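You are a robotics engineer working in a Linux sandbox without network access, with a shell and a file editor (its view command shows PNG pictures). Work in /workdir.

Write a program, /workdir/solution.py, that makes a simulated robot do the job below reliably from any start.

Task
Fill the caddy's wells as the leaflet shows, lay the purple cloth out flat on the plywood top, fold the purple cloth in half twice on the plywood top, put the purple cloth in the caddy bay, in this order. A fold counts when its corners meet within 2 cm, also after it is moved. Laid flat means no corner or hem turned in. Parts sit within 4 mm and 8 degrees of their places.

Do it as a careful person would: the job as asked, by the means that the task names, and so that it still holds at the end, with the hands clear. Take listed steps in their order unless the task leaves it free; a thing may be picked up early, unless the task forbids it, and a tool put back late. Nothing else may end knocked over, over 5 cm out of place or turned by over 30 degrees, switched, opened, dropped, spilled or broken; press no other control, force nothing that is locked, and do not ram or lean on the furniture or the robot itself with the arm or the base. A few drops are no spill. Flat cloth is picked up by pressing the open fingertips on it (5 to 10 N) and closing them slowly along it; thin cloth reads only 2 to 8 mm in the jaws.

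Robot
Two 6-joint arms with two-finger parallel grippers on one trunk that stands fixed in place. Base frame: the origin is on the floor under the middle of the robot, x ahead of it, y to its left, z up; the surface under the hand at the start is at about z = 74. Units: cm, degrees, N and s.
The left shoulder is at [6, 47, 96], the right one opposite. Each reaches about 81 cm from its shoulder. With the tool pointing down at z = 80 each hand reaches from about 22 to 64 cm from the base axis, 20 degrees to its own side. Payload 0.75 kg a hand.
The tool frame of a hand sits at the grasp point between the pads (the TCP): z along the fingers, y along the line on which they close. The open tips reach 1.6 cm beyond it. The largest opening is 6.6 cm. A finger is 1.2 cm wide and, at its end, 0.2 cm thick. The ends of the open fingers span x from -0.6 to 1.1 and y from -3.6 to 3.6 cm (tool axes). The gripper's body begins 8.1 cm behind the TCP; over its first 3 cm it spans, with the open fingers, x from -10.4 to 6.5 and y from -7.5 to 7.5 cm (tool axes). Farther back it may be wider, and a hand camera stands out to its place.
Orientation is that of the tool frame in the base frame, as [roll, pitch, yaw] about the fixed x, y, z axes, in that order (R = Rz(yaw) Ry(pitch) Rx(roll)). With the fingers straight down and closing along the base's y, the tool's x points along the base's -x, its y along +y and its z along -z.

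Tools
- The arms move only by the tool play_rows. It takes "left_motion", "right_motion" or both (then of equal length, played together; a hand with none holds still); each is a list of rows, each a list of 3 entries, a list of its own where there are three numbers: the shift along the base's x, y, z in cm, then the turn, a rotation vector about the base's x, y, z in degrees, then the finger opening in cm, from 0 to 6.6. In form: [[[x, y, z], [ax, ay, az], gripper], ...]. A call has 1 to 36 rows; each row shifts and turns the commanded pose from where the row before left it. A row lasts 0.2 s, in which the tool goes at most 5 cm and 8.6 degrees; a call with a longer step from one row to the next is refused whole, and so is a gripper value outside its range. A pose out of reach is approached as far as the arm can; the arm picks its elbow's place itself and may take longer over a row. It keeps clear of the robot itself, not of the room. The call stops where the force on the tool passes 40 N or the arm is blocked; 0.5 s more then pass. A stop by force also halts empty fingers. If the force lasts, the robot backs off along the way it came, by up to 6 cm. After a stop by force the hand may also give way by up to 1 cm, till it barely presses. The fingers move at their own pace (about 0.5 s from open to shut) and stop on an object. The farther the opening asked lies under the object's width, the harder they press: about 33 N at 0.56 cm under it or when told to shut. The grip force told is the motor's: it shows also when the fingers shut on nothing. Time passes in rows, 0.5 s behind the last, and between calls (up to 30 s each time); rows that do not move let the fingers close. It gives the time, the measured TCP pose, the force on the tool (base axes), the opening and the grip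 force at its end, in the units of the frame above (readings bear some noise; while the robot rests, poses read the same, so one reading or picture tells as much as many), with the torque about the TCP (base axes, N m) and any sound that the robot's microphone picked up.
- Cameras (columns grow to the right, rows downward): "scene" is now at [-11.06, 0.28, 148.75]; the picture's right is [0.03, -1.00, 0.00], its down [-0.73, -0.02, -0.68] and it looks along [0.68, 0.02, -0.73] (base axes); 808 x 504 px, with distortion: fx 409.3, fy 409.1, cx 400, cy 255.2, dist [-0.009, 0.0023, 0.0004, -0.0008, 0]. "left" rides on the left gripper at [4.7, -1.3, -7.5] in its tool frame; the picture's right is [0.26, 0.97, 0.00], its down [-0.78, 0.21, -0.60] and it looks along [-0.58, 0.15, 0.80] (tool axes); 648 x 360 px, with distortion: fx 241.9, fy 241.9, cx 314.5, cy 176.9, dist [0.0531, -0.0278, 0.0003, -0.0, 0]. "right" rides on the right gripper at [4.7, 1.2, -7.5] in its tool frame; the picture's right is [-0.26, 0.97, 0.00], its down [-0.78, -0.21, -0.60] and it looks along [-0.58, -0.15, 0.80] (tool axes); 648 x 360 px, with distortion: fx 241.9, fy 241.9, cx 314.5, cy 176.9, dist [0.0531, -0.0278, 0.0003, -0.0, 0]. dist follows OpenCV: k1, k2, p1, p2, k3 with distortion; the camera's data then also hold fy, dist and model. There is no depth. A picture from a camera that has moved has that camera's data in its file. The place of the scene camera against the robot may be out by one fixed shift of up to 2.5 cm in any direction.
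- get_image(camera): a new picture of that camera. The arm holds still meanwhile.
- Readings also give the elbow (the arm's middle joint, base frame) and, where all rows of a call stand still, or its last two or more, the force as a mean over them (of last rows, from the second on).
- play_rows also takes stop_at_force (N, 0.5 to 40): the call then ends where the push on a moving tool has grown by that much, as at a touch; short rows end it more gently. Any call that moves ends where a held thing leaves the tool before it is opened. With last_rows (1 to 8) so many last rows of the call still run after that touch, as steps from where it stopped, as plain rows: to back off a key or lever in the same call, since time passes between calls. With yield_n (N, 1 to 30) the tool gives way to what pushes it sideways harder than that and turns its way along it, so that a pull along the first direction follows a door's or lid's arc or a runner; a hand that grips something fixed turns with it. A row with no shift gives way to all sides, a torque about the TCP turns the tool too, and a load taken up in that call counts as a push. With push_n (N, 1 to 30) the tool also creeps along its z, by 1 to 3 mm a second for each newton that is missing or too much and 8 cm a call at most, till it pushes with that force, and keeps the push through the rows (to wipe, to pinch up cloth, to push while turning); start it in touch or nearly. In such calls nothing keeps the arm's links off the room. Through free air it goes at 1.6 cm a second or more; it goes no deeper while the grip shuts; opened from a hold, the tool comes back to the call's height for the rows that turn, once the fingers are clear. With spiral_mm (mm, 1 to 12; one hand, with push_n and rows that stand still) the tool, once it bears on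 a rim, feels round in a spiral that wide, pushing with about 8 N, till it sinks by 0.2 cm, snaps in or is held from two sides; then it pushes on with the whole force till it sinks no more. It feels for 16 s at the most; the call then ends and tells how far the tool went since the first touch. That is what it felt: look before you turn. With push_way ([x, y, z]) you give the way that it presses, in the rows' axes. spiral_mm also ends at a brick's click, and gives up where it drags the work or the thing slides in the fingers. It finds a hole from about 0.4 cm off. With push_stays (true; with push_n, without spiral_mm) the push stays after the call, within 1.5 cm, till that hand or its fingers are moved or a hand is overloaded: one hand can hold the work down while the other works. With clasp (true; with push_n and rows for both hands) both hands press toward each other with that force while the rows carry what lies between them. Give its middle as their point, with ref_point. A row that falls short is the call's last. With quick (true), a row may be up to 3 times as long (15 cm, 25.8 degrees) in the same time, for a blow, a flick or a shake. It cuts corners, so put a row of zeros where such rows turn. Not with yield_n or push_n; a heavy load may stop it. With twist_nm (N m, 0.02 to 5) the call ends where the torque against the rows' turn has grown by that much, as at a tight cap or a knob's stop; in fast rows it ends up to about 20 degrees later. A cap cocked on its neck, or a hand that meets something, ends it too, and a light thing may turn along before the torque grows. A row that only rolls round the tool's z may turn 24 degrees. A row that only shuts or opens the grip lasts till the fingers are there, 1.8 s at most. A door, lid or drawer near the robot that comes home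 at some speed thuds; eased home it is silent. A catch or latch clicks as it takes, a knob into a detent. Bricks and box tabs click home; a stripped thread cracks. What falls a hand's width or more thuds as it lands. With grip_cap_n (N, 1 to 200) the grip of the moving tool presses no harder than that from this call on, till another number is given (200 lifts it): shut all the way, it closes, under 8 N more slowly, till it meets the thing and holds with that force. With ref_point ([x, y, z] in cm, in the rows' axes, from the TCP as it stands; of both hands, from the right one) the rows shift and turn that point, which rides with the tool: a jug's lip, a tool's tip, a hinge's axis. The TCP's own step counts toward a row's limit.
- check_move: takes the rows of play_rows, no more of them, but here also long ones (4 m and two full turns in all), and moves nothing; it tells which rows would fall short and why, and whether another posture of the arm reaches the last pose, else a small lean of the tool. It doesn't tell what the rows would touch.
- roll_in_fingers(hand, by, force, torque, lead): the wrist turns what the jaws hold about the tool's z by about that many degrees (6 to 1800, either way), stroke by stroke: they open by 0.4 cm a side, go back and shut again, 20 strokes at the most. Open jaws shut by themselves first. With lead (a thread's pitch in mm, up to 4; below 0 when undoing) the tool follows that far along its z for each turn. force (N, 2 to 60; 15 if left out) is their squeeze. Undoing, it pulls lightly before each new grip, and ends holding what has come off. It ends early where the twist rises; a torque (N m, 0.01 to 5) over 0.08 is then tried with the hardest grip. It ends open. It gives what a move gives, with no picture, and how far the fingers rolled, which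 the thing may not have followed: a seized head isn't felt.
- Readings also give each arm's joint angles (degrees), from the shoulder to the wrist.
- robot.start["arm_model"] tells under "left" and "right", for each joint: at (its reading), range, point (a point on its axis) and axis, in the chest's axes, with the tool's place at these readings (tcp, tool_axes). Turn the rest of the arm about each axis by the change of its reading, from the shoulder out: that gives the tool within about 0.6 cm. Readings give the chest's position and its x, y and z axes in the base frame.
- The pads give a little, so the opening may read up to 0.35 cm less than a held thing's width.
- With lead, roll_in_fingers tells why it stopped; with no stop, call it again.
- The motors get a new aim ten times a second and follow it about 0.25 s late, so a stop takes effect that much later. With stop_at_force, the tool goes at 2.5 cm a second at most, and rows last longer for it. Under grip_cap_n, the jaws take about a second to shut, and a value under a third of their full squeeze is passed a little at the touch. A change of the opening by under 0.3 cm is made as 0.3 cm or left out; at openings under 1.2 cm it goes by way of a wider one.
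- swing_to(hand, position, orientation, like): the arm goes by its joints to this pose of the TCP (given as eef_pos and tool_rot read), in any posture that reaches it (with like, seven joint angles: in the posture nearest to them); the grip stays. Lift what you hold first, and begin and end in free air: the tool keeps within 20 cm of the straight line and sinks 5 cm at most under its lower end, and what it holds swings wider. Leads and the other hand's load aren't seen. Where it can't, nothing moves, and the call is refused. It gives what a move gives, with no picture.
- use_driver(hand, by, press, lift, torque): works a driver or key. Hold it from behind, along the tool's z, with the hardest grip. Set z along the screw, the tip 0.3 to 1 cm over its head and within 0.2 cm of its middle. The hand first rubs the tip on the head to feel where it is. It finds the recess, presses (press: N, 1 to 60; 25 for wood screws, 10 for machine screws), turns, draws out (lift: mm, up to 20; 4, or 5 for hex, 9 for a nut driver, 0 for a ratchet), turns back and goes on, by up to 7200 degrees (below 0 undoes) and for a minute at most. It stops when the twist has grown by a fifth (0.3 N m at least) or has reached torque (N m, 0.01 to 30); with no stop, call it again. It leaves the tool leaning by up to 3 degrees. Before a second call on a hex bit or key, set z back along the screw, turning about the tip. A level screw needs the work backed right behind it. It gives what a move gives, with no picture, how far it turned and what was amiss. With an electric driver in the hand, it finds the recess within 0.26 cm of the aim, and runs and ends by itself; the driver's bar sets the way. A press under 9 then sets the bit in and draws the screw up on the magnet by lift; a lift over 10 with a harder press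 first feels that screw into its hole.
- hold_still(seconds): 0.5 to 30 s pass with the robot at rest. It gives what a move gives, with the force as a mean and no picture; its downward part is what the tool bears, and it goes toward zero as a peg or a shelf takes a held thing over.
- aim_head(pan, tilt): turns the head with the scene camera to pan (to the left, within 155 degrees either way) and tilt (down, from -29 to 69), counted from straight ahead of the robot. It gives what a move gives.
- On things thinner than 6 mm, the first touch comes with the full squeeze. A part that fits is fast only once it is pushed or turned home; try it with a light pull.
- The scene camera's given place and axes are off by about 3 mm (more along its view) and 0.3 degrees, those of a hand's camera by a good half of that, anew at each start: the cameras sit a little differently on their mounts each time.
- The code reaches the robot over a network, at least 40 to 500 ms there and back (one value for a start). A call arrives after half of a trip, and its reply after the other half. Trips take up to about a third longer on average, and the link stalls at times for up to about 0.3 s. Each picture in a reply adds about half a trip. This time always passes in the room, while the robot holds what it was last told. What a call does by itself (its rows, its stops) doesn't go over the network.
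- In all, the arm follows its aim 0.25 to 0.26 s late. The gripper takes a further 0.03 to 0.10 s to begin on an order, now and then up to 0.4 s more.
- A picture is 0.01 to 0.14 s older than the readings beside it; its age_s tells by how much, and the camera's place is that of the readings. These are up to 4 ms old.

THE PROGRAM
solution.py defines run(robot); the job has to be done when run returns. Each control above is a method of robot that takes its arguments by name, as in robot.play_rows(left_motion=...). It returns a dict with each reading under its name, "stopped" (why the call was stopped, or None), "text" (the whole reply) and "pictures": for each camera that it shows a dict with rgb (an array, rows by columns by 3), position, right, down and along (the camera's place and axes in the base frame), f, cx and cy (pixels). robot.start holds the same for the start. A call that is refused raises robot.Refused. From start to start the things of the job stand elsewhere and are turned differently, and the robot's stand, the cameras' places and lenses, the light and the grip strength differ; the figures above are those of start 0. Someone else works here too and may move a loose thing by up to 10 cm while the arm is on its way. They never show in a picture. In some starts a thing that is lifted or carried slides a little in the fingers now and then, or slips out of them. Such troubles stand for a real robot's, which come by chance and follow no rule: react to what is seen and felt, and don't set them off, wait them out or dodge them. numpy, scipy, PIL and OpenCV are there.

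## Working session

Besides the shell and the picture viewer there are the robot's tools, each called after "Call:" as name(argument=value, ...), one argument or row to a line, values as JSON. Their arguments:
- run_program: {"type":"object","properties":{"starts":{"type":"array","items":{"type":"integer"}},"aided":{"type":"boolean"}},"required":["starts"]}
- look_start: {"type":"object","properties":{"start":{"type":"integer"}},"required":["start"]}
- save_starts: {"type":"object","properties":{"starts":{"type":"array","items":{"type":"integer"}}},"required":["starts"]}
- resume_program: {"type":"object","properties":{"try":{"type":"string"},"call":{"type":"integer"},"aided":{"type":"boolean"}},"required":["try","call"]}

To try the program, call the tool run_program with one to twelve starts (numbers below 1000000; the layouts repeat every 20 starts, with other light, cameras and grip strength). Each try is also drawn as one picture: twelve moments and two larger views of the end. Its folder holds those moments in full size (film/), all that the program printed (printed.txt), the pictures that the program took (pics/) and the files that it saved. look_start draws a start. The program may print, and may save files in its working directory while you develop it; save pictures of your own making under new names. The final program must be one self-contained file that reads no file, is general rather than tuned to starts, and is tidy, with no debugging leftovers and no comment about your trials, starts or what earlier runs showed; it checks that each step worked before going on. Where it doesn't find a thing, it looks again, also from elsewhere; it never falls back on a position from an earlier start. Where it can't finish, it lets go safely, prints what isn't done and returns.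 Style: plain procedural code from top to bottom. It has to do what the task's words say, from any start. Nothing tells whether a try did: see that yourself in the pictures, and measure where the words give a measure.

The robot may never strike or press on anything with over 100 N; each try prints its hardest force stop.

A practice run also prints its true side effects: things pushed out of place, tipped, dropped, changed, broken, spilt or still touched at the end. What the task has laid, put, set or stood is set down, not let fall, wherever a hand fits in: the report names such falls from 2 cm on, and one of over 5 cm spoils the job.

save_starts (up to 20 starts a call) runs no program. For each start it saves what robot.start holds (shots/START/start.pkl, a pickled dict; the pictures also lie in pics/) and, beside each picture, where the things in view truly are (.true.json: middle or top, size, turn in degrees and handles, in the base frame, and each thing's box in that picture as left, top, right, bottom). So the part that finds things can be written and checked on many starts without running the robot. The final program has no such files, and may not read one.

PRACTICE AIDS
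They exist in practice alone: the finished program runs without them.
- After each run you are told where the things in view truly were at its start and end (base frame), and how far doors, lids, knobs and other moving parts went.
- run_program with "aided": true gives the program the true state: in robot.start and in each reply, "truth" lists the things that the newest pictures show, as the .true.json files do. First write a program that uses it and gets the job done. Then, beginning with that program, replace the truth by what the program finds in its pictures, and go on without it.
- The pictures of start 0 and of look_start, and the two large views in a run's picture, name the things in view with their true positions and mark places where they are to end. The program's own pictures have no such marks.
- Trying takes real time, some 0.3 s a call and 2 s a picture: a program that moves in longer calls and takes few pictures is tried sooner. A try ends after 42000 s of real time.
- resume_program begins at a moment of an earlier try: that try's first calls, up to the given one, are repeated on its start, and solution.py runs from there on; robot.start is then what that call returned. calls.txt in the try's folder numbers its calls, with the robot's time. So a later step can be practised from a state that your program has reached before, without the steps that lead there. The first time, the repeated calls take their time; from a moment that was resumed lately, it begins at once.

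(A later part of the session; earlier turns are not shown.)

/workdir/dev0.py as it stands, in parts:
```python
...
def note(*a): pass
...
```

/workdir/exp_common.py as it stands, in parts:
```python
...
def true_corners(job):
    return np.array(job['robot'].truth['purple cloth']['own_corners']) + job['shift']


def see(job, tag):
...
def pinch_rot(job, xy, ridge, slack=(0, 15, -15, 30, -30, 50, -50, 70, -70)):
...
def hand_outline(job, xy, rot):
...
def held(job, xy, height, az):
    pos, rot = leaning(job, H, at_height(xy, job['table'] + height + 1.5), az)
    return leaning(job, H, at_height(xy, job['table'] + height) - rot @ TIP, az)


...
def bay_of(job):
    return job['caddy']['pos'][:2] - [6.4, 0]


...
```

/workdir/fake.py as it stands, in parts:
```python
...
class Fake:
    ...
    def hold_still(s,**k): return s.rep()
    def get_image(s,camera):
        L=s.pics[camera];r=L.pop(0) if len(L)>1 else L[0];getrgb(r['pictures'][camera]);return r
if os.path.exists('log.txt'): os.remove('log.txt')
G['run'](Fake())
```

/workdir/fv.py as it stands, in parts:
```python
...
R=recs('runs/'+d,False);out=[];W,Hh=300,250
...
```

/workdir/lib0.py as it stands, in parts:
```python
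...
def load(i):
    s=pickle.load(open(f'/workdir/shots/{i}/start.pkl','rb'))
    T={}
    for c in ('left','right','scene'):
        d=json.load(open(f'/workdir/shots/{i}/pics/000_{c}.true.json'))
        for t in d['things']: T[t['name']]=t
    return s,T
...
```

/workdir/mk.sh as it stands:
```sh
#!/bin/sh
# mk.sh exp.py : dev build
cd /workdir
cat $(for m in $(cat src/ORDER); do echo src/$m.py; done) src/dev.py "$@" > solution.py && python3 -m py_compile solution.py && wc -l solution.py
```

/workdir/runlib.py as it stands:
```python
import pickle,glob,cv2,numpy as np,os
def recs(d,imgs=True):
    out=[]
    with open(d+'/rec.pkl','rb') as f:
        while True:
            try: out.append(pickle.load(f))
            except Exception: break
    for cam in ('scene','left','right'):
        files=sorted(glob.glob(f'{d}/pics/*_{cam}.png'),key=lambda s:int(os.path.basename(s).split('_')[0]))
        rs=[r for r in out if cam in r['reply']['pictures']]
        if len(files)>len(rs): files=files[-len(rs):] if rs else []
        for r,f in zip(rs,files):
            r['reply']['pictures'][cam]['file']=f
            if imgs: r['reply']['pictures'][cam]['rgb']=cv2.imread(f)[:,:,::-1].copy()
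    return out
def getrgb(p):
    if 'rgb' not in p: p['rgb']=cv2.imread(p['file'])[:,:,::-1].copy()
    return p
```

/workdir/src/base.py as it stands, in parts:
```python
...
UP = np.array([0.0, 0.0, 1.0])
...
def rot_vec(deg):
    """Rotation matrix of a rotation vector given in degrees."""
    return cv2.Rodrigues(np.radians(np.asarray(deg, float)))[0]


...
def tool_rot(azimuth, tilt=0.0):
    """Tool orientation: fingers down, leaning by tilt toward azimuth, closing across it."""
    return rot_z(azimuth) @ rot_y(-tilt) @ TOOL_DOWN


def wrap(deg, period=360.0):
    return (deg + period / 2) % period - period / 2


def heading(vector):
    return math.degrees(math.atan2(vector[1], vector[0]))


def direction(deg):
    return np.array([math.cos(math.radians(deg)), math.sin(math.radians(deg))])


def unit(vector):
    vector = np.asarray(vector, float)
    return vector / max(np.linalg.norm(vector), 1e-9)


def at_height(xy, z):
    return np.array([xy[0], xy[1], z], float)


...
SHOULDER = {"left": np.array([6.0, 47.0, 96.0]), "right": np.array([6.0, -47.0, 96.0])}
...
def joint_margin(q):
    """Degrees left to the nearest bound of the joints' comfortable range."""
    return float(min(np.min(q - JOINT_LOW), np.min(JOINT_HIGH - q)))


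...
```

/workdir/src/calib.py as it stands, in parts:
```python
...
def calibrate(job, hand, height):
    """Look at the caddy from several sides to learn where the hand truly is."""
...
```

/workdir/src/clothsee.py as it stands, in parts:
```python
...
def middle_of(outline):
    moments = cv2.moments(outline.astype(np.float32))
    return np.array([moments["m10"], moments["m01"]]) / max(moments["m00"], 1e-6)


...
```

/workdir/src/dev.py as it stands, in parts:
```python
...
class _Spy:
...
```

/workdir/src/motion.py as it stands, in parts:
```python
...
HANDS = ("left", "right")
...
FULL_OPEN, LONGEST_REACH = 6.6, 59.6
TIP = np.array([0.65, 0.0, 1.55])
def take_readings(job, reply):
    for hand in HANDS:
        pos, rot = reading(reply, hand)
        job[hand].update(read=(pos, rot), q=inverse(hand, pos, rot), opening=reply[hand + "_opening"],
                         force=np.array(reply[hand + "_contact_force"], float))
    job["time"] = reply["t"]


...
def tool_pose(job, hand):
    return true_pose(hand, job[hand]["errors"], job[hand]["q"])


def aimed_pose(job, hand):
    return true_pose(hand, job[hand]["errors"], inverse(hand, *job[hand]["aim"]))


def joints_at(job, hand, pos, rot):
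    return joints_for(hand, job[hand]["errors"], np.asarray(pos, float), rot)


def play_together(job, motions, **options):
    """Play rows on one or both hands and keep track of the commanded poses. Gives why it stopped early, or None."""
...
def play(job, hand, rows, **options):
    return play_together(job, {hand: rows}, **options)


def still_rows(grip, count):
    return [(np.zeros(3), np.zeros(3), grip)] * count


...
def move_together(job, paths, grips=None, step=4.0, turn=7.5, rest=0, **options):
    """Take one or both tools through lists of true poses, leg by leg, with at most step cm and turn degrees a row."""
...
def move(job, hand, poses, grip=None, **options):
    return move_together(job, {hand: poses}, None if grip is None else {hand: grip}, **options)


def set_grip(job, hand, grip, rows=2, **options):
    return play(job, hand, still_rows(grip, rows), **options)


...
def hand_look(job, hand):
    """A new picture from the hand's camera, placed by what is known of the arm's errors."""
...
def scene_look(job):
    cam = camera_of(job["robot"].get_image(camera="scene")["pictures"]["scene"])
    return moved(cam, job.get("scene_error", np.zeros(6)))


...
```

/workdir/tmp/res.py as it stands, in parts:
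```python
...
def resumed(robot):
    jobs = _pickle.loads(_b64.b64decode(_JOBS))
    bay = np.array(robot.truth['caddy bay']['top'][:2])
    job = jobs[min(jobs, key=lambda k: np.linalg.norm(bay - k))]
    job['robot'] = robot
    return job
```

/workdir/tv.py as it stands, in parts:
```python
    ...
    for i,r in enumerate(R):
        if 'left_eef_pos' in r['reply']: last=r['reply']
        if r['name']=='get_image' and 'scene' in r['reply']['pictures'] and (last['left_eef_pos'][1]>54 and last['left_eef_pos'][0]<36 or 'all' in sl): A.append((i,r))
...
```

View /workdir/tmp/a.png

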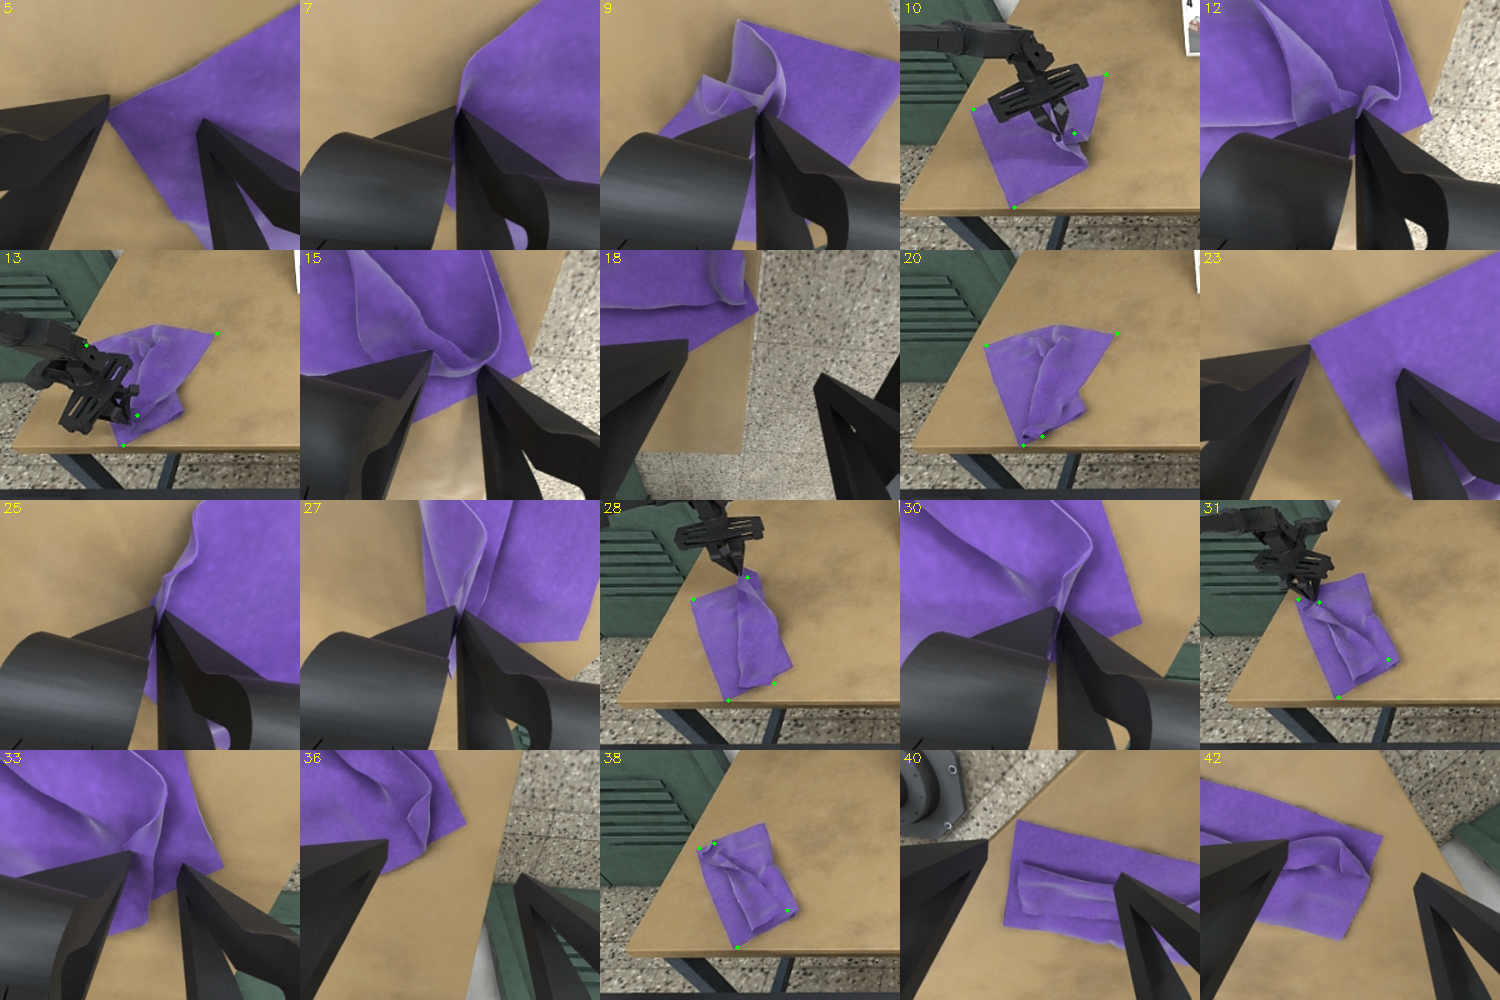

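```bash
cd /workdir; cat lib0.py | head -30; python3 - <<'E'
from dev0 import *
import json,glob
for i in range(20):
    T={}
    for f in glob.glob('shots/%d/**/*.true.json'%i,recursive=True):
        j=json.load(open(f))
        for t in (j if isinstance(j,list) else j.get('things',[])): T[t['name']]=t
    if not T: print(i,glob.glob('shots/%d/**'%i,recursive=True));break
    b=T['caddy bay']['top'];print(i,b[:2],'table',T['plywood top']['top'][:2],'cloth',T['purple cloth']['centre'][:2], {k:v for k,v in T.get('leaflet',{}).items() if k in('centre','middle','turn','yaw_deg','turn_deg')})
E
```

```text
import json,pickle,numpy as np,cv2
def load(i):
    s=pickle.load(open(f'/workdir/shots/{i}/start.pkl','rb'))
    T={}
    for c in ('left','right','scene'):
        d=json.load(open(f'/workdir/shots/{i}/pics/000_{c}.true.json'))
        for t in d['things']: T[t['name']]=t
    return s,T
def proj(p,P):
    P=np.atleast_2d(np.asarray(P,float))-np.asarray(p['position'])
    x=P@np.asarray(p['right']);y=P@np.asarray(p['down']);z=P@np.asarray(p['along'])
    x=x/z;y=y/z;k1,k2,p1,p2,k3=p['dist'];r2=x*x+y*y
    g=1+k1*r2+k2*r2*r2+k3*r2**3
    xd=x*g+2*p1*x*y+p2*(r2+2*x*x);yd=y*g+p1*(r2+2*y*y)+2*p2*x*y
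    return np.stack([p['f']*xd+p['cx'],p['fy']*yd+p['cy']],-1)
def ortho(p,x0,x1,y0,y1,z,res):
    xs=np.arange(x1,x0,-res);ys=np.arange(y1,y0,-res)
    X,Y=np.meshgrid(xs,ys,indexing='ij')
    uv=proj(p,np.stack([X.ravel(),Y.ravel(),np.full(X.size,z)],-1)).astype(np.float32)
    return cv2.remap(p['rgb'],uv[:,0].reshape(X.shape),uv[:,1].reshape(X.shape),cv2.INTER_CUBIC)
0 [34.6, -10.0] table [56.0, 0.0] cloth [45.9, 27.6] {}
1 [44.6, -10.0] table [66.0, 0.0] cloth [45.6, 29.3] {}
2 [34.6, 0.0] table [56.0, 10.0] cloth [45.5, 37.0] {}
3 [29.6, -5.0] table [51.0, 5.0] cloth [39.1, 26.7] {'centre': [70.7, 2.0, 87.3]}
4 [39.6, -5.0] table [61.0, 5.0] cloth [45.1, 33.6] {}
5 [29.6, -5.0] table [51.0, 5.0] cloth [37.9, 32.3] {}
6 [39.6, -20.0] table [61.0, -10.0] cloth [42.4, 11.0] {}
7 [29.6, -5.0] table [51.0, 5.0] cloth [36.8, 22.0] {'centre': [68.5, 5.8, 87.3]}
8 [39.6, -5.0] table [61.0, 5.0] cloth [52.5, 27.5] {}
9 [39.6, -5.0] table [61.0, 5.0] cloth [46.6, 23.2] {}
10 [39.6, -10.0] table [61.0, 0.0] cloth [47.3, 30.5] {}
11 [39.6, -5.0] table [61.0, 5.0] cloth [46.6, 36.1] {}
12 [39.6, -15.0] table [61.0, -5.0] cloth [46.9, 21.9] {}
13 [39.6, -15.0] table [61.0, -5.0] cloth [53.2, 22.3] {}
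14 [39.6, -5.0] table [61.0, 5.0] cloth [48.6, 28.3] {}
15 [29.6, -15.0] table [51.0, -5.0] cloth [36.0, 13.9] {'centre': [71.9, -16.2, 87.3]}
16 [34.6, -5.0] table [56.0, 5.0] cloth [48.1, 30.4] {}
17 [44.6, -10.0] table [66.0, 0.0] cloth [47.9, 20.8] {}
18 [34.6, -10.0] table [56.0, 0.0] cloth [43.3, 26.2] {}
19 [39.6, -5.0] table [61.0, 5.0] cloth [51.8, 28.7] {}
```

```bash
cd /workdir
cat > exp_f2.py <<'E'


def tc(job):
    return true_corners(job)[:, :2]


def tip_of(job, hand):
    pos, rot = tool_pose(job, hand)
    return pos + rot @ TIP


def peek(job, tag, hands=(), scene=False):
    for hand in hands: hand_look(job, hand)
    if scene or not hands: scene_look(job)
    note('PEEK', tag, 'L', tip_of(job, 'left').round(1), job['left']['opening'], 'R', tip_of(job, 'right').round(1), job['right']['opening'], true_corners(job).round(1))


def tip_at(job, hand, xy, height, az):
    """Pose with the fingertips at this place, leaning outward as little as possible."""
    tip = at_height(xy, job['table'] + height)
    outward = at_height(unit(tip[:2] - SHOULDER[hand][:2]), 0)
    best = (-np.inf, None)
    for lean in list(range(0, 88, 3)) + [-8, -16]:
        rot = rot_vec(np.cross(outward, UP) * lean) @ tool_rot(az)
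        pos = tip - rot @ TIP
        q = joints_at(job, hand, pos, rot)
        margin = min(joint_margin(q), 0.6 * (q[2] - 0))
        if margin > 1:
            return pos, rot
        best = max(best, (margin, lean, pos, rot), key=lambda choice: choice[0])
    note('tip_at short', hand, tip, az, best[:2])
    return best[2:]


def scoop_plan(job, hand, corner, inward, opening, prefer):
    """Closing direction and the inner fingertip's place for a pinch at a corner."""
    best = (np.inf,)
    hems = np.array([direction(inward + 45), direction(inward - 45)])
    for off in range(-75, 76, 5):
        u = direction(inward + off)
        along = hems @ u
        k = int(np.argmax(along))
        co = np.zeros(2)
        co[k] = (opening - 0.4) * along[k]
        co[1 - k] = max(1.0, (opening - 0.4) * along[1 - k])
        inner = corner + co @ hems
        for side in (90, -90):
            az = wrap(inward + off + side)
            for tilt in range(-32, 33, 4):
                rot = tool_rot(az, tilt)
                cost = abs(tilt) * 0.5 + abs(wrap(inward + off - prefer)) * 0.2
                if cost > best[0]: continue
                for xy in (inner, inner - u * opening / 2):
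                    pos = at_height(xy, job['table']) - rot @ TIP
                    q = joints_at(job, hand, pos, rot)
                    mount = pos + rot @ np.array([-14, 0, -11.0])
                    cost += 0.03 * abs(q[5]) + 10 * max(0, 3 - joint_margin(q)) + 4 * max(0, 23 - mount[0]) + 4 * max(0, 79 - mount[2])
                if cost < best[0]:
                    best = (cost, u, inner, rot, az, tilt, co[::-1])
    note('scoop plan', hand, best[0], 'u', heading(best[1]), 'inner', best[2], 'az', best[4], 'tilt', best[5], 'co', best[6])
    return best[1:]


def scoop(job, hand, corner, inward, opening, prefer, anchored=1.0):
    u, inner, rot, az, tilt, co = scoop_plan(job, hand, corner, inward, opening, prefer)
    pos = at_height(inner - u * opening / 2, job['table'] + abs(rot[2, 0]) * 0.5) - rot @ TIP
    here = aimed_pose(job, hand)
    move(job, hand, [tip_at(job, hand, inner, 14, az), (pos - rot[:, 2] * 4 + UP, rot)], grip=opening, step=4.5, turn=8)
    move(job, hand, [(pos + 0.2 * UP, rot)], grip=opening, step=2.5, rest=1)
    peek(job, 'down', [hand])
    shift = at_height(u * anchored * opening / 2 / 5, 0)
    play(job, hand, still_rows(opening, 2) + [(shift, np.zeros(3), g) for g in np.linspace(opening, 0, 6)[1:]] + still_rows(0, 1), push_n=6, push_way=[0, 0, -1])
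    if job[hand]['grip'] > 0 or job[hand]['opening'] > 1.2: set_grip(job, hand, 0, 1)
    peek(job, 'pinched', [hand])
    return {'co': co, 'az': az, 'inward': inward}


def pair(job, grips, hem, right_corner, height, slack=0.6):
    """Poses for both hands with the hem along this heading and the right corner here; co = (across the hem, along it)."""
    along, across = direction(hem), direction(hem - 90)
    r, l = grips['right'], grips['left']
    xr = right_corner + across * r['co'][0] + along * (r['co'][1] + slack / 2)
    xl = right_corner + across * l['co'][1] + along * (29.6 - l['co'][0] - slack / 2)
    return {'right': tip_at(job, 'right', xr, height, wrap(r['az'] + hem - 45 - r['inward'])),
            'left': tip_at(job, 'left', xl, height, wrap(l['az'] + hem - 135 - l['inward']))}


def go(job, pairs, **options):
    stopped = move_together(job, {h: [p[h] for p in pairs] for h in HANDS}, **options)
    note('go', [[round(joint_margin(joints_at(job, h, *p[h]))) for p in pairs] for h in HANDS], job['left']['opening'], job['right']['opening'], stopped)


def release(job, opening):
    play_together(job, {h: still_rows(opening, 2) for h in HANDS})
    peek(job, 'opened', HANDS)
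    paths = {}
    for h in HANDS:
        pos, rot = aimed_pose(job, h)
        paths[h] = [(pos - rot[:, 2] * 3 + UP, rot), (pos - rot[:, 2] * 11 + 2 * UP, rot)]
    move_together(job, paths, step=3, rest=1)
    play_together(job, {h: still_rows(FULL_OPEN, 1) for h in HANDS})
    peek(job, 'released', HANDS, True)


def take_pair(job, a, b):
    c = tc(job)
    hem = heading(c[b] - c[a])
    grips = {'right': scoop(job, 'right', c[a], hem - 45, 4.6, hem - 60)}
    c = tc(job)
    grips['left'] = scoop(job, 'left', c[b], hem - 135, 4.6, hem - 120)
    return grips, hem, tip_of(job, 'right')[:2] - direction(hem - 90) * grips['right']['co'][0] - direction(hem) * grips['right']['co'][1]


def slide(job, xy, end):
    rot, az = pinch_rot(job, xy, heading(end - xy))
    a, b = held(job, xy, 0.3, az), held(job, end, 0.3, az)
    move(job, H, [(a[0] + 8 * UP, a[1])], grip=0, step=4.5)
    move(job, H, [(a[0] + 3 * UP, a[1]), a], grip=0, step=2.5)
    move(job, H, [a, a, b], step=2.2, rest=1, push_n=6, push_way=[0, 0, -1])
    pos, rot = tool_pose(job, H)
    move(job, H, [(pos + 10 * UP, rot)])


def run(robot):
    robot = _Spy(robot)
    robot.get_image(camera='scene')
    job = resumed(robot)
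    take_readings(job, robot.hold_still(seconds=0.5))
    calibrate(job, 'right', 92)
    move(job, 'right', [tip_at(job, 'right', (30, -25), 25, 40)], step=4.8, turn=8)
    c = tc(job)
    a, b = 0, 1
    xy = c[a] + unit(c[2] - c[a]) * 3
    slide(job, xy, np.array([45.0, 8]))
    see(job, 'slid')
    grips, hem, at = take_pair(job, a, b)
    spot = np.array([33.5, bay_of(job)[1] + 14])
    far = spot + [27, 0]
    go(job, [pair(job, grips, hem, at, 8), pair(job, grips, 90, far - [6, 0], 30), pair(job, grips, 90, far, 30)], step=3.5, rest=2)
    peek(job, 'hang')
    go(job, [pair(job, grips, 90, spot + [4, 0], 5), pair(job, grips, 90, spot, 1.3)], step=3.0, rest=2)
    peek(job, 'laid', HANDS, True)
    release(job, 3.0)
    grips, hem, at = take_pair(job, a, b)
    g = (grips['right']['co'][0] + grips['left']['co'][1]) / 2
    base = spot - [g, 0]
    free = 29.6 - g
    go(job, [pair(job, grips, hem, at, 8), pair(job, grips, 90, base - [2, 0], free + 3)], step=3.5, rest=3)
    peek(job, 'hang')
    go(job, [pair(job, grips, 90, base + [17, 0], free - 16)], step=2.5, rest=2)
    peek(job, 'half', HANDS, True)
    c = tc(job)
    hem = heading(c[2] - c[3]); at = c[3]
    go(job, [pair(job, grips, hem, at + direction(hem - 90) * s, z) for s, z in ((7, 6.5), (3, 3.5), (0, 1.5))], step=2.0, rest=2)
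    peek(job, 'over', HANDS, True)
    release(job, 3.0)
    c = tc(job)
    note('gaps', np.linalg.norm(c[a] - c[3]), np.linalg.norm(c[b] - c[2]))
    move(job, 'right', [tip_at(job, 'right', (30, -25), 25, 40)], step=4.8, turn=8)
    see(job, 'fold1')
E
./mk.sh tmp/res.py exp_common.py exp_f2.py; cat > fake2.py <<'E'
# dry run of a resumed experiment: fake2.py RUN CALL (truth frozen at that call)
import sys,os,numpy as np
from runlib import *
src=open('/workdir/fake.py').read().replace("G['run'](Fake())","")
exec(src)
c=int(sys.argv[2]);F=Fake();last=[r['reply'] for r in R[:c+1] if 'left_eef_pos' in r['reply']][-1]
T={}
for r in R[:c+1]:
    for t in r['reply'].get('truth') or []: T[t['name']]=t
F.pose={h:G['reading'](last,h) for h in F.pose};F.start=dict(R[c]['reply'],truth=list(T.values()))
for k in F.pics: F.pics[k]=[dict([r['reply'] for r in R[:c+1] if k in r['reply']['pictures']][-1],truth=list(T.values()))]
G['run'](F)
E
python3 fake2.py 010_start1 71; cut -c1-220 /tmp/log.txt | grep -v PEEK
```

```text
1274 solution.py
[4 0 0] no sighting 0 0.0
[6 0 0] no sighting 0 0.0
[8 0 0] no sighting 0 0.0
[10 0 1] no sighting 0 0.0
[12 0 1] no sighting 0 0.0
[14 0 1] no sighting 0 0.0
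[21 20 1] SEE slid open 1.0 area 0.97 top 74.9 [[46.9, 22.9, 74.3], [29.9, 46.8, 74.1], [53.7, 63.9, 74.1], [70.7, 39.7, 74.7]] sides [29.1, 29.3, 29.3, 29.6]
[21 20 1] scoop plan right 498.42 u 65.42 inner [48.68, 26.76] az -24.58 tilt 0 co [3.64, 2.1]
[21 20 1] tip_at short right [48.68, 26.76, 88.0] -24.58 (-21.669180337537185, 0)
[26 0 1] scoop plan left 4.68 u 5.42 inner [34.12, 47.23] az -84.58 tilt 0 co [2.1, 3.64]
[31 30 1] tip_at short right [64.14, 7.24, 104.0] -60.0 (-1.888830979477504, 78)
[32 40 1] go [[28, 5, 8], [6, 7, -2]] 0.2 0.2 None
[34 47 1] go [[31, 21], [4, 1]] 0.2 0.2 None
[45 0 2] scoop plan right 498.42 u 65.42 inner [48.68, 26.76] az -24.58 tilt 0 co [3.64, 2.1]
[45 0 2] tip_at short right [48.68, 26.76, 88.0] -24.58 (-21.669180337537185, 0)
[50 0 2] scoop plan left 4.68 u 5.42 inner [34.12, 47.23] az -84.58 tilt 0 co [2.1, 3.64]
[56 65 2] go [[28, 35], [5, 9]] 0.2 0.2 None
[58 70 2] go [[35], [8]] 0.2 0.2 None
[61 0 2] tip_at short right [78.06, 47.82, 80.5] -24.91 (-21.669180337537185, 0)
[61 0 2] tip_at short right [74.79, 45.52, 77.5] -24.91 (-21.669180337537185, 6)
[61 0 2] tip_at short right [72.33, 43.79, 75.5] -24.91 (-21.669180337537185, 0)
[62 81 2] go [[2, 9, 14], [-22, -22, -22]] 0.2 0.2 None
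[73 0 2] gaps 29.13 29.31
[76 88 2] SEE fold1 open 1.0 area 0.97 top 74.9 [[46.9, 22.9, 74.3], [29.9, 46.8, 74.1], [53.7, 63.9, 74.1], [70.7, 39.7, 74.7]] sides [29.1, 29.3, 29.3, 29.6]
```

```bash
cd /workdir; sed -i 's/far = spot + \[27, 0\]/far = spot + [25.5, 0]/' exp_f2.py; ./mk.sh tmp/res.py exp_common.py exp_f2.py
```

```text
1274 solution.py
```

Call:
resume_program(
  try="010_start1",
  call=71,
  aided=true,
)

```text
start 1: the program ran to its end; ended at 225 s after 76 calls; force stops 0; side effects: none; picture: runs/012_start1/film.png
truly, at the start (base frame, cm): wax tin middle [49.6, -29.5, 76.4], turned -86.0 degrees; pocket lube can middle [69.6, -33.7, 79.6], turned -148.0 degrees; tyre sealant bottle middle [36.4, -26.4, 78.6], turned -109.0 degrees; chrome polish bottle middle [53.6, -41.4, 78.9], turned -84.0 degrees; visor spray bottle middle [41.5, -46.8, 79.0], turned -127.0 degrees; touch-up paint bottle middle [40.9, -34.1, 77.4], turned -115.0 degrees; spare bulb case middle [65.3, -26.2, 76.9], turned -170.0 degrees; purple cloth middle [45.6, 29.3, 76.3], its own corners [[40.9, 27.5, 74.1], [48.2, 20.4, 74.1], [40.1, 25.0, 78.2], [50.5, 41.7, 74.3]], 21% lying open; plywood top top [66.0, 0.0, 74.0], turned -90.0 degrees; caddy bay top [44.6, -10.0, 74.4], turned -90.0 degrees
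truly, at the end (base frame, cm): wax tin middle [49.6, -29.5, 76.4], turned -86.0 degrees; pocket lube can middle [69.6, -33.7, 79.6], turned -148.0 degrees; tyre sealant bottle middle [36.4, -26.4, 78.6], turned -109.0 degrees; chrome polish bottle middle [53.6, -41.4, 78.9], turned -84.0 degrees; visor spray bottle middle [41.5, -46.8, 79.0], turned -127.0 degrees; touch-up paint bottle middle [40.9, -34.1, 77.4], turned -115.0 degrees; spare bulb case middle [65.3, -26.2, 76.9], turned -170.0 degrees; purple cloth middle [42.2, 22.1, 74.3], its own corners [[35.3, 9.2, 74.8], [41.2, 33.5, 74.2], [37.4, 38.8, 74.8], [31.2, 9.7, 74.5]], 54% lying open; plywood top top [66.0, 0.0, 74.0], turned -90.0 degrees; caddy bay top [44.6, -10.0, 74.4], turned -90.0 degrees; care kit caddy middle [51.0, -10.0, 75.5], turned -90.0 degrees
```

```bash
cd /workdir; cut -c1-240 runs/012_start1/log.txt | grep -v sighting; python3 fv.py 012_start1 6 7:
```

```text
[21 161 80] SEE slid open 1.0 area 0.98 top 74.7 [[44.6, 5.8, 74.2], [27.7, 29.8, 74.0], [51.4, 47.3, 74.1], [68.6, 23.2, 74.7]] sides [29.6, 29.4, 29.5, 29.6]
[21 161 80] scoop plan right 30.97 u 135.15 inner [43.07, 9.8] az 45.15 tilt 32 co [1.0, 4.14]
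[24 165 91] PEEK down L [31.7, 57.1, 103.7] 0.0 R [44.5, 8.1, 74.8] 4.58 [[44.6, 6.3, 74.1], [27.7, 29.8, 74.0], [51.4, 47.3, 74.1], [68.6, 23.2, 74.7]]
[26 168 108] PEEK pinched L [31.7, 57.1, 103.7] 0.0 R [44.0, 9.1, 74.8] 0.21 [[43.4, 8.1, 74.4], [27.7, 29.0, 74.0], [51.2, 47.2, 74.1], [68.6, 23.1, 74.7]]
[26 168 108] scoop plan left 2.62 u 5.15 inner [31.92, 29.41] az -84.85 tilt 0 co [2.1, 3.64]
[29 172 139] PEEK down L [28.9, 28.5, 74.1] 4.58 R [44.1, 9.3, 74.9] 0.21 [[43.4, 8.2, 74.4], [27.7, 29.0, 73.9], [51.2, 47.2, 74.1], [68.6, 23.1, 74.7]]
[31 175 155] PEEK pinched L [29.5, 28.5, 74.1] 0.28 R [44.0, 9.4, 74.8] 0.21 [[43.3, 8.2, 74.4], [29.4, 28.8, 72.9], [49.3, 47.4, 74.1], [67.5, 24.0, 74.7]]
[32 179 183] go [[31, 6, 10], [7, 5, 2]] 0.24 0.21 None
[33 179 185] PEEK hang L [64.2, 32.0, 103.0] 0.24 R [58.9, 9.8, 102.2] 0.21 [[57.8, 9.6, 101.0], [64.4, 32.2, 101.8], [61.0, 37.1, 78.0], [60.3, 8.0, 76.7]]
[34 183 222] go [[31, 21], [2, 2]] 0.24 0.21 None
[37 183 228] PEEK laid L [38.5, 32.5, 75.5] 0.24 R [34.2, 9.6, 74.9] 0.21 [[33.2, 9.1, 74.9], [38.4, 32.8, 74.3], [62.2, 34.3, 74.1], [56.0, 5.5, 74.1]]
[40 185 248] PEEK opened L [38.6, 32.5, 75.5] 3.04 R [33.8, 9.9, 75.0] 2.97 [[33.0, 8.6, 74.6], [36.7, 34.0, 74.1], [62.2, 34.3, 74.1], [56.0, 5.5, 74.1]]
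[45 188 262] PEEK released L [38.1, 32.6, 87.3] 6.61 R [32.4, 7.4, 85.3] 6.61 [[32.8, 7.9, 74.5], [36.5, 35.1, 74.1], [62.1, 34.1, 74.1], [55.9, 5.3, 74.1]]
[45 188 262] scoop plan right 16.78 u 2.25 inner [37.07, 8.37] az 92.25 tilt 20 co [4.14, 1.0]
[48 194 276] PEEK down L [38.3, 32.5, 87.4] 6.61 R [34.0, 8.8, 74.8] 4.58 [[33.4, 8.7, 75.0], [36.5, 35.1, 74.1], [62.1, 34.1, 74.1], [55.9, 5.3, 74.1]]
[50 196 296] PEEK pinched L [38.3, 32.4, 87.5] 6.61 R [35.1, 9.3, 74.8] 0.21 [[35.3, 10.0, 75.5], [36.5, 35.4, 74.1], [62.0, 33.7, 74.1], [54.3, 5.4, 74.1]]
[50 196 296] scoop plan left 4.69 u -37.75 inner [39.85, 32.87] az 52.25 tilt 0 co [2.1, 3.64]
[53 203 365] PEEK down L [39.7, 34.5, 74.4] 4.58 R [35.1, 9.5, 74.8] 0.21 [[35.3, 10.0, 75.5], [36.5, 35.4, 74.1], [62.0, 33.7, 74.1], [54.3, 5.4, 74.1]]
[55 205 392] PEEK pinched L [41.3, 33.5, 74.1] 0.28 R [35.1, 9.5, 74.8] 0.21 [[35.3, 10.0, 75.5], [40.3, 34.1, 74.1], [61.8, 34.2, 74.1], [54.6, 5.6, 74.1]]
[56 209 424] go [[33, 35], [8, 7]] 0.28 0.17 None
[57 209 427] PEEK hang L [31.5, 31.8, 101.6] 0.28 R [32.7, 5.7, 99.8] 0.17 [[32.6, 6.4, 100.2], [30.7, 31.2, 100.2], [30.0, 39.0, 80.3], [33.7, 10.9, 74.1]]
[58 212 458] go [[35], [7]] 0.28 0.17 None
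[61 212 464] PEEK half L [49.9, 31.8, 83.2] 0.28 R [51.2, 5.0, 82.1] 0.17 [[50.9, 5.7, 82.7], [49.0, 31.1, 81.9], [38.6, 39.1, 74.8], [32.0, 10.2, 74.5]]
[62 215 492] go [[36, 32, 25], [6, 5, 2]] 0.28 0.17 None
[65 215 498] PEEK over L [41.5, 35.9, 74.6] 0.28 R [37.5, 9.5, 74.8] 0.17 [[37.7, 10.2, 75.4], [41.4, 34.6, 74.1], [36.9, 39.5, 74.8], [32.3, 10.5, 74.5]]
[68 217 514] PEEK opened L [41.4, 35.9, 74.6] 2.97 R [37.6, 9.5, 74.9] 2.97 [[36.6, 10.5, 74.9], [41.1, 34.6, 74.2], [37.0, 39.6, 74.8], [31.4, 10.9, 74.4]]
[73 220 532] PEEK released L [41.3, 35.9, 87.3] 6.58 R [35.4, 6.4, 85.2] 6.58 [[35.0, 10.0, 74.8], [40.9, 34.3, 74.2], [37.1, 39.6, 74.8], [30.9, 10.5, 74.5]]
[73 220 532] gaps 4.13 6.52
[76 224 543] SEE fold1 open 0.54 area 0.53 top 75.7 [[35.0, 10.0, 74.8], [40.9, 34.3, 74.2], [37.1, 39.6, 74.8], [30.9, 10.5, 74.5]] sides [4.1, 25.0, 6.5, 29.8]
```

View /workdir/tmp/a.png

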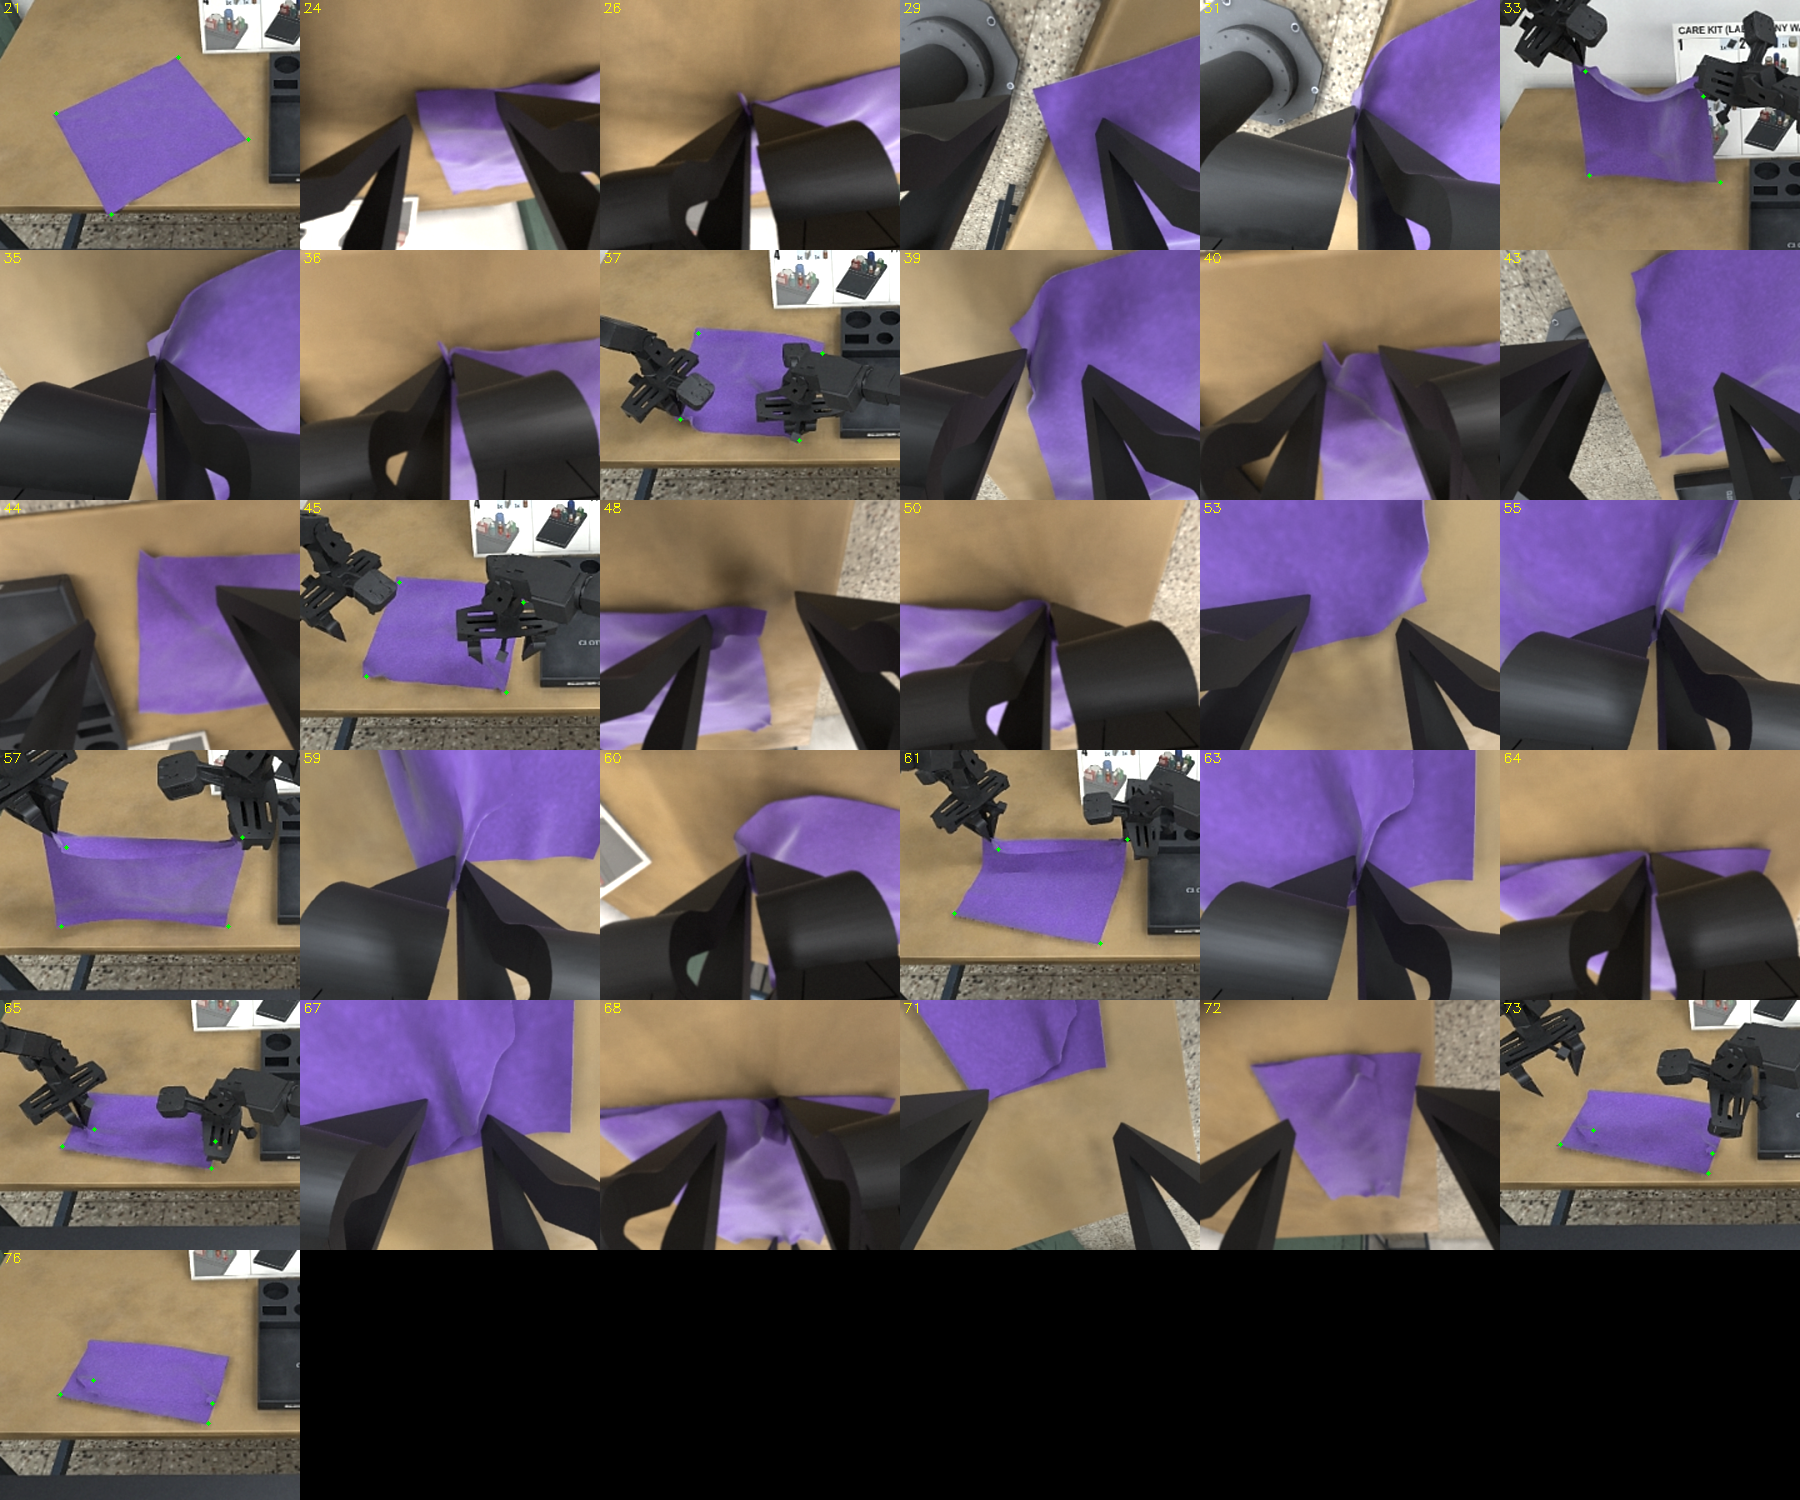

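```bash
cd /workdir; ls runs/012_start1 runs/010_start1; head -3 runs/012_start1/calls.txt; sed -n '70,75p;114,119p' runs/012_start1/calls.txt; tail -2 runs/012_start1/calls.txt; cp solution.py runs/012_start1/prog.py
```

```text
runs/010_start1:
calls.txt
film
film.png
log.txt
pics
printed.txt
rec.pkl
solution.py

runs/012_start1:
calls.txt
film
film.png
log.txt
pics
printed.txt
rec.pkl
solution.py
1 2.8 s play_rows
2 4.0 s aim_head
3 4.1 s get_image
70 130.0 s play_rows
71 130.1 s get_image
72 130.2 s get_image
73 131.4 s hold_still
74 134.8 s play_rows
75 134.9 s get_image
114 188.4 s get_image
115 188.6 s get_image
116 188.7 s get_image
117 192.3 s play_rows
118 193.5 s play_rows
119 193.6 s get_image
146 224.5 s play_rows
147 224.6 s get_image
```

```bash
cd /workdir; cat > jobat.py <<'E'
# jobat.py run:recindex ... -> tmp/res.py with the job as it was after that record; prints the call number to resume from
import sys,os,pickle,base64,numpy as np,traceback
from runlib import *
class Stop(BaseException): pass
def job_at(d,n):
    R=recs('/workdir/runs/'+d,False);G={}
    exec(compile(open('/workdir/runs/%s/solution.py'%d).read(),'s.py','exec'),G)
    def give(r):
        for p in r['reply']['pictures'].values():
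            if 'file' in p: getrgb(p)
        return r['reply']
    class Rb:
        class Refused(Exception): pass
        k=0
        def __getattr__(s,name):
            def call(**a):
                s.k+=1
                if s.k>n: raise Stop()
                assert R[s.k]['name']==name,(s.k,name,R[s.k]['name'])
                return give(R[s.k])
            return call
    rb=Rb();rb.start=give(R[0]);here=os.getcwd();os.chdir('/tmp')
    if os.path.exists('log.txt'): os.remove('log.txt')
    found={}
    def tracer(frame,event,arg):
        if event=='return' and frame.f_code.co_name in('new_job','resumed'): found['job']=arg
    sys.setprofile(tracer)
    try: G['run'](rb)
    except Stop: pass
    finally: sys.setprofile(None);os.chdir(here)
    job=found['job'];truth=job.pop('robot').truth
    calls=len(open('/workdir/runs/%s/calls.txt'%d).read().strip().split('\n'))
    return job,truth,calls-(len(R)-1)+n
if __name__=='__main__':
    out={}
    for a in sys.argv[1:]:
        d,n=a.split(':');job,truth,call=job_at(d,int(n))
        out[tuple(truth['caddy bay']['top'][:2])]=job;print(d,'resume at call',call,truth['purple cloth'])
    open('tmp/res.py','w').write('''
import base64 as _b64
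_JOBS = %r


def resumed(robot):
    jobs = _pickle.loads(_b64.b64decode(_JOBS))
    bay = np.array(robot.truth['caddy bay']['top'][:2])
    job = jobs[min(jobs, key=lambda k: np.linalg.norm(bay - k))]
    job['robot'] = robot
    return job
'''%base64.b64encode(pickle.dumps(out)).decode())
E
python3 jobat.py 012_start1:45
```

```text
012_start1 resume at call 116 {'name': 'purple cloth', 'centre': [49.4, 19.6, 74.3], 'corners': [[63.8, 33.0, 74.1], [36.8, 34.3, 74.1], [33.1, 7.1, 74.5], [59.1, 3.7, 74.1]], 'top_z': 75.5, 'own_corners': [[33.1, 7.1, 74.5], [36.8, 34.3, 74.1], [62.4, 33.3, 74.1], [56.2, 4.5, 74.1]], 'lies_open': 0.89}
```

```bash
cd /workdir; python3 - <<'E'
s=open('exp_f2.py').read()
open('exp_common2.py','w').write(s[:s.index('def run(robot)')])
E
cat > exp_f3.py <<'E'


def level_pinch(job, hand, xy, closing, slack=(0,)):
    best = (np.inf,)
    for off in slack:
        for side in (90, -90):
            az = wrap(closing + off + side)
            for tilt in range(-36, 37, 4):
                rot = tool_rot(az, tilt)
                pos = at_height(xy, job['table'] + abs(rot[2, 0]) * 0.5) - rot @ TIP
                q = joints_at(job, hand, pos, rot)
                mount = pos + rot @ np.array([-14, 0, -11.0])
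                cost = 0.5 * abs(tilt) + abs(off) + 0.03 * abs(q[5]) + 10 * max(0, 4 - joint_margin(q)) + 4 * max(0, 23 - mount[0]) + 4 * max(0, 79 - mount[2])
                if cost < best[0]:
                    best = (cost, pos, rot, az, tilt)
    note('level pinch', hand, xy, best[0], best[3:])
    return best[1:4]


def pinch_at(job, poses, opening, force):
    move_together(job, {h: [(p - r[:, 2] * 9 + UP, r), (p - r[:, 2] * 3 + UP, r)] for h, (p, r, _) in poses.items()}, {h: opening for h in poses}, step=4.5, turn=8)
    move_together(job, {h: [(p + 0.2 * UP, r)] for h, (p, r, _) in poses.items()}, step=2.5, rest=1)
    peek(job, 'down', list(poses))
    z = np.zeros(3)
    play_together(job, {h: still_rows(opening, 2) + [(z, z, g) for g in np.linspace(opening, 0, 7)[1:]] + still_rows(0, 1) for h in poses}, push_n=force, push_way=[0, 0, -1])
    note(job['text'][:300])
    peek(job, 'pinched', list(poses))


def leave(job, hands, way, opening=3.0):
    play_together(job, {h: still_rows(opening, 2) for h in hands})
    peek(job, 'opened', hands)
    paths = {}
    for h in hands:
        pos, rot = aimed_pose(job, h)
        paths[h] = [(pos + at_height(direction(way) * 2, 1.5), rot), (pos + at_height(direction(way) * 4, 4), rot), (pos + at_height(direction(way) * 4, 2) - rot[:, 2] * 10, rot)]
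    move_together(job, paths, step=2.5, rest=1)
    play_together(job, {h: still_rows(FULL_OPEN, 1) for h in hands})
    peek(job, 'released', hands, True)


def run(robot):
    robot = _Spy(robot)
    robot.get_image(camera='scene')
    job = resumed(robot)
    take_readings(job, robot.hold_still(seconds=0.5))
    c = tc(job)
    r = c[3] + unit(c[0] - c[3]) * 14.65
    l = c[2] + unit(c[1] - c[2]) * 14.65
    line = unit(l - r); way = heading(line) + 90
    r, l = r + line * 1.0, l - line * 1.0
    poses = {'right': level_pinch(job, 'right', r, way), 'left': level_pinch(job, 'left', l, way)}
    pinch_at(job, poses, 6.6, 6)
    span = 29.3 - 2 - 0.3

    def both(x, z):
        y = bay_of(job)[1] + 15
        return {h: tip_at(job, h, (x, y + k * span), z, poses[h][2] + 180 - way) for k, h in enumerate(('right', 'left'))}
    go(job, [{h: tip_at(job, h, p, 7, poses[h][2]) for h, p in (('right', r), ('left', l))}, both(50, 14.5)], step=2.5, rest=3)
    peek(job, 'hang', ['left'], True)
    go(job, [both(38.5, 2.5), both(36.5, 1.6)], step=2.0, rest=2)
    peek(job, 'laid', HANDS, True)
    leave(job, HANDS, 180)
    move(job, 'right', [tip_at(job, 'right', (30, -25), 25, 40)], step=4.8, turn=8)
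    o = see(job, 'fold1')
    c = tc(job)
    note('gaps', np.linalg.norm(c[0] - c[3]), np.linalg.norm(c[1] - c[2]))
    right, left = (c[0] + c[3]) / 2, (c[1] + c[2]) / 2
    along = unit(left - right); back = direction(heading(along) + 90)
    xy = (right + left) / 2 + back * 6.5
    poses = {'left': level_pinch(job, 'left', xy, heading(along))}
    pinch_at(job, poses, 6.6, 12)
    az = poses['left'][2]
    move(job, H, [tip_at(job, H, xy, 7, az)], step=2, rest=1); peek(job, 'up7', [H], True)
    move(job, H, [tip_at(job, H, xy + along * 6, 15, az)], step=2, rest=3); peek(job, 'up15', [H], True)
    move(job, H, [tip_at(job, H, xy + along * 19, 3, az), tip_at(job, H, xy + along * 21, 1.8, az)], step=2, rest=2); peek(job, 'laid', [H], True)
    leave(job, [H], heading(along))
    o = see(job, 'fold2')
    hand_outline(job, middle_of(o), pinch_rot(job, middle_of(o), 0)[0])
E
./mk.sh tmp/res.py exp_common.py exp_common2.py exp_f3.py; python3 fake2.py 010_start1 71; cut -c1-150 /tmp/log.txt | grep -v PEEK | head -3
```

```text
1316 solution.py
[2 0 0] level pinch right [58.19, 32.11] 252.98 (125.08570963087607, 0)
[2 0 0] level pinch left [42.41, 54.57] 1.83 (-54.91429036912393, 0)
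[3 7 0] ASTRAY right [39.31, 3.32, 77.62] [33.09, -65.81, 95.04]
```

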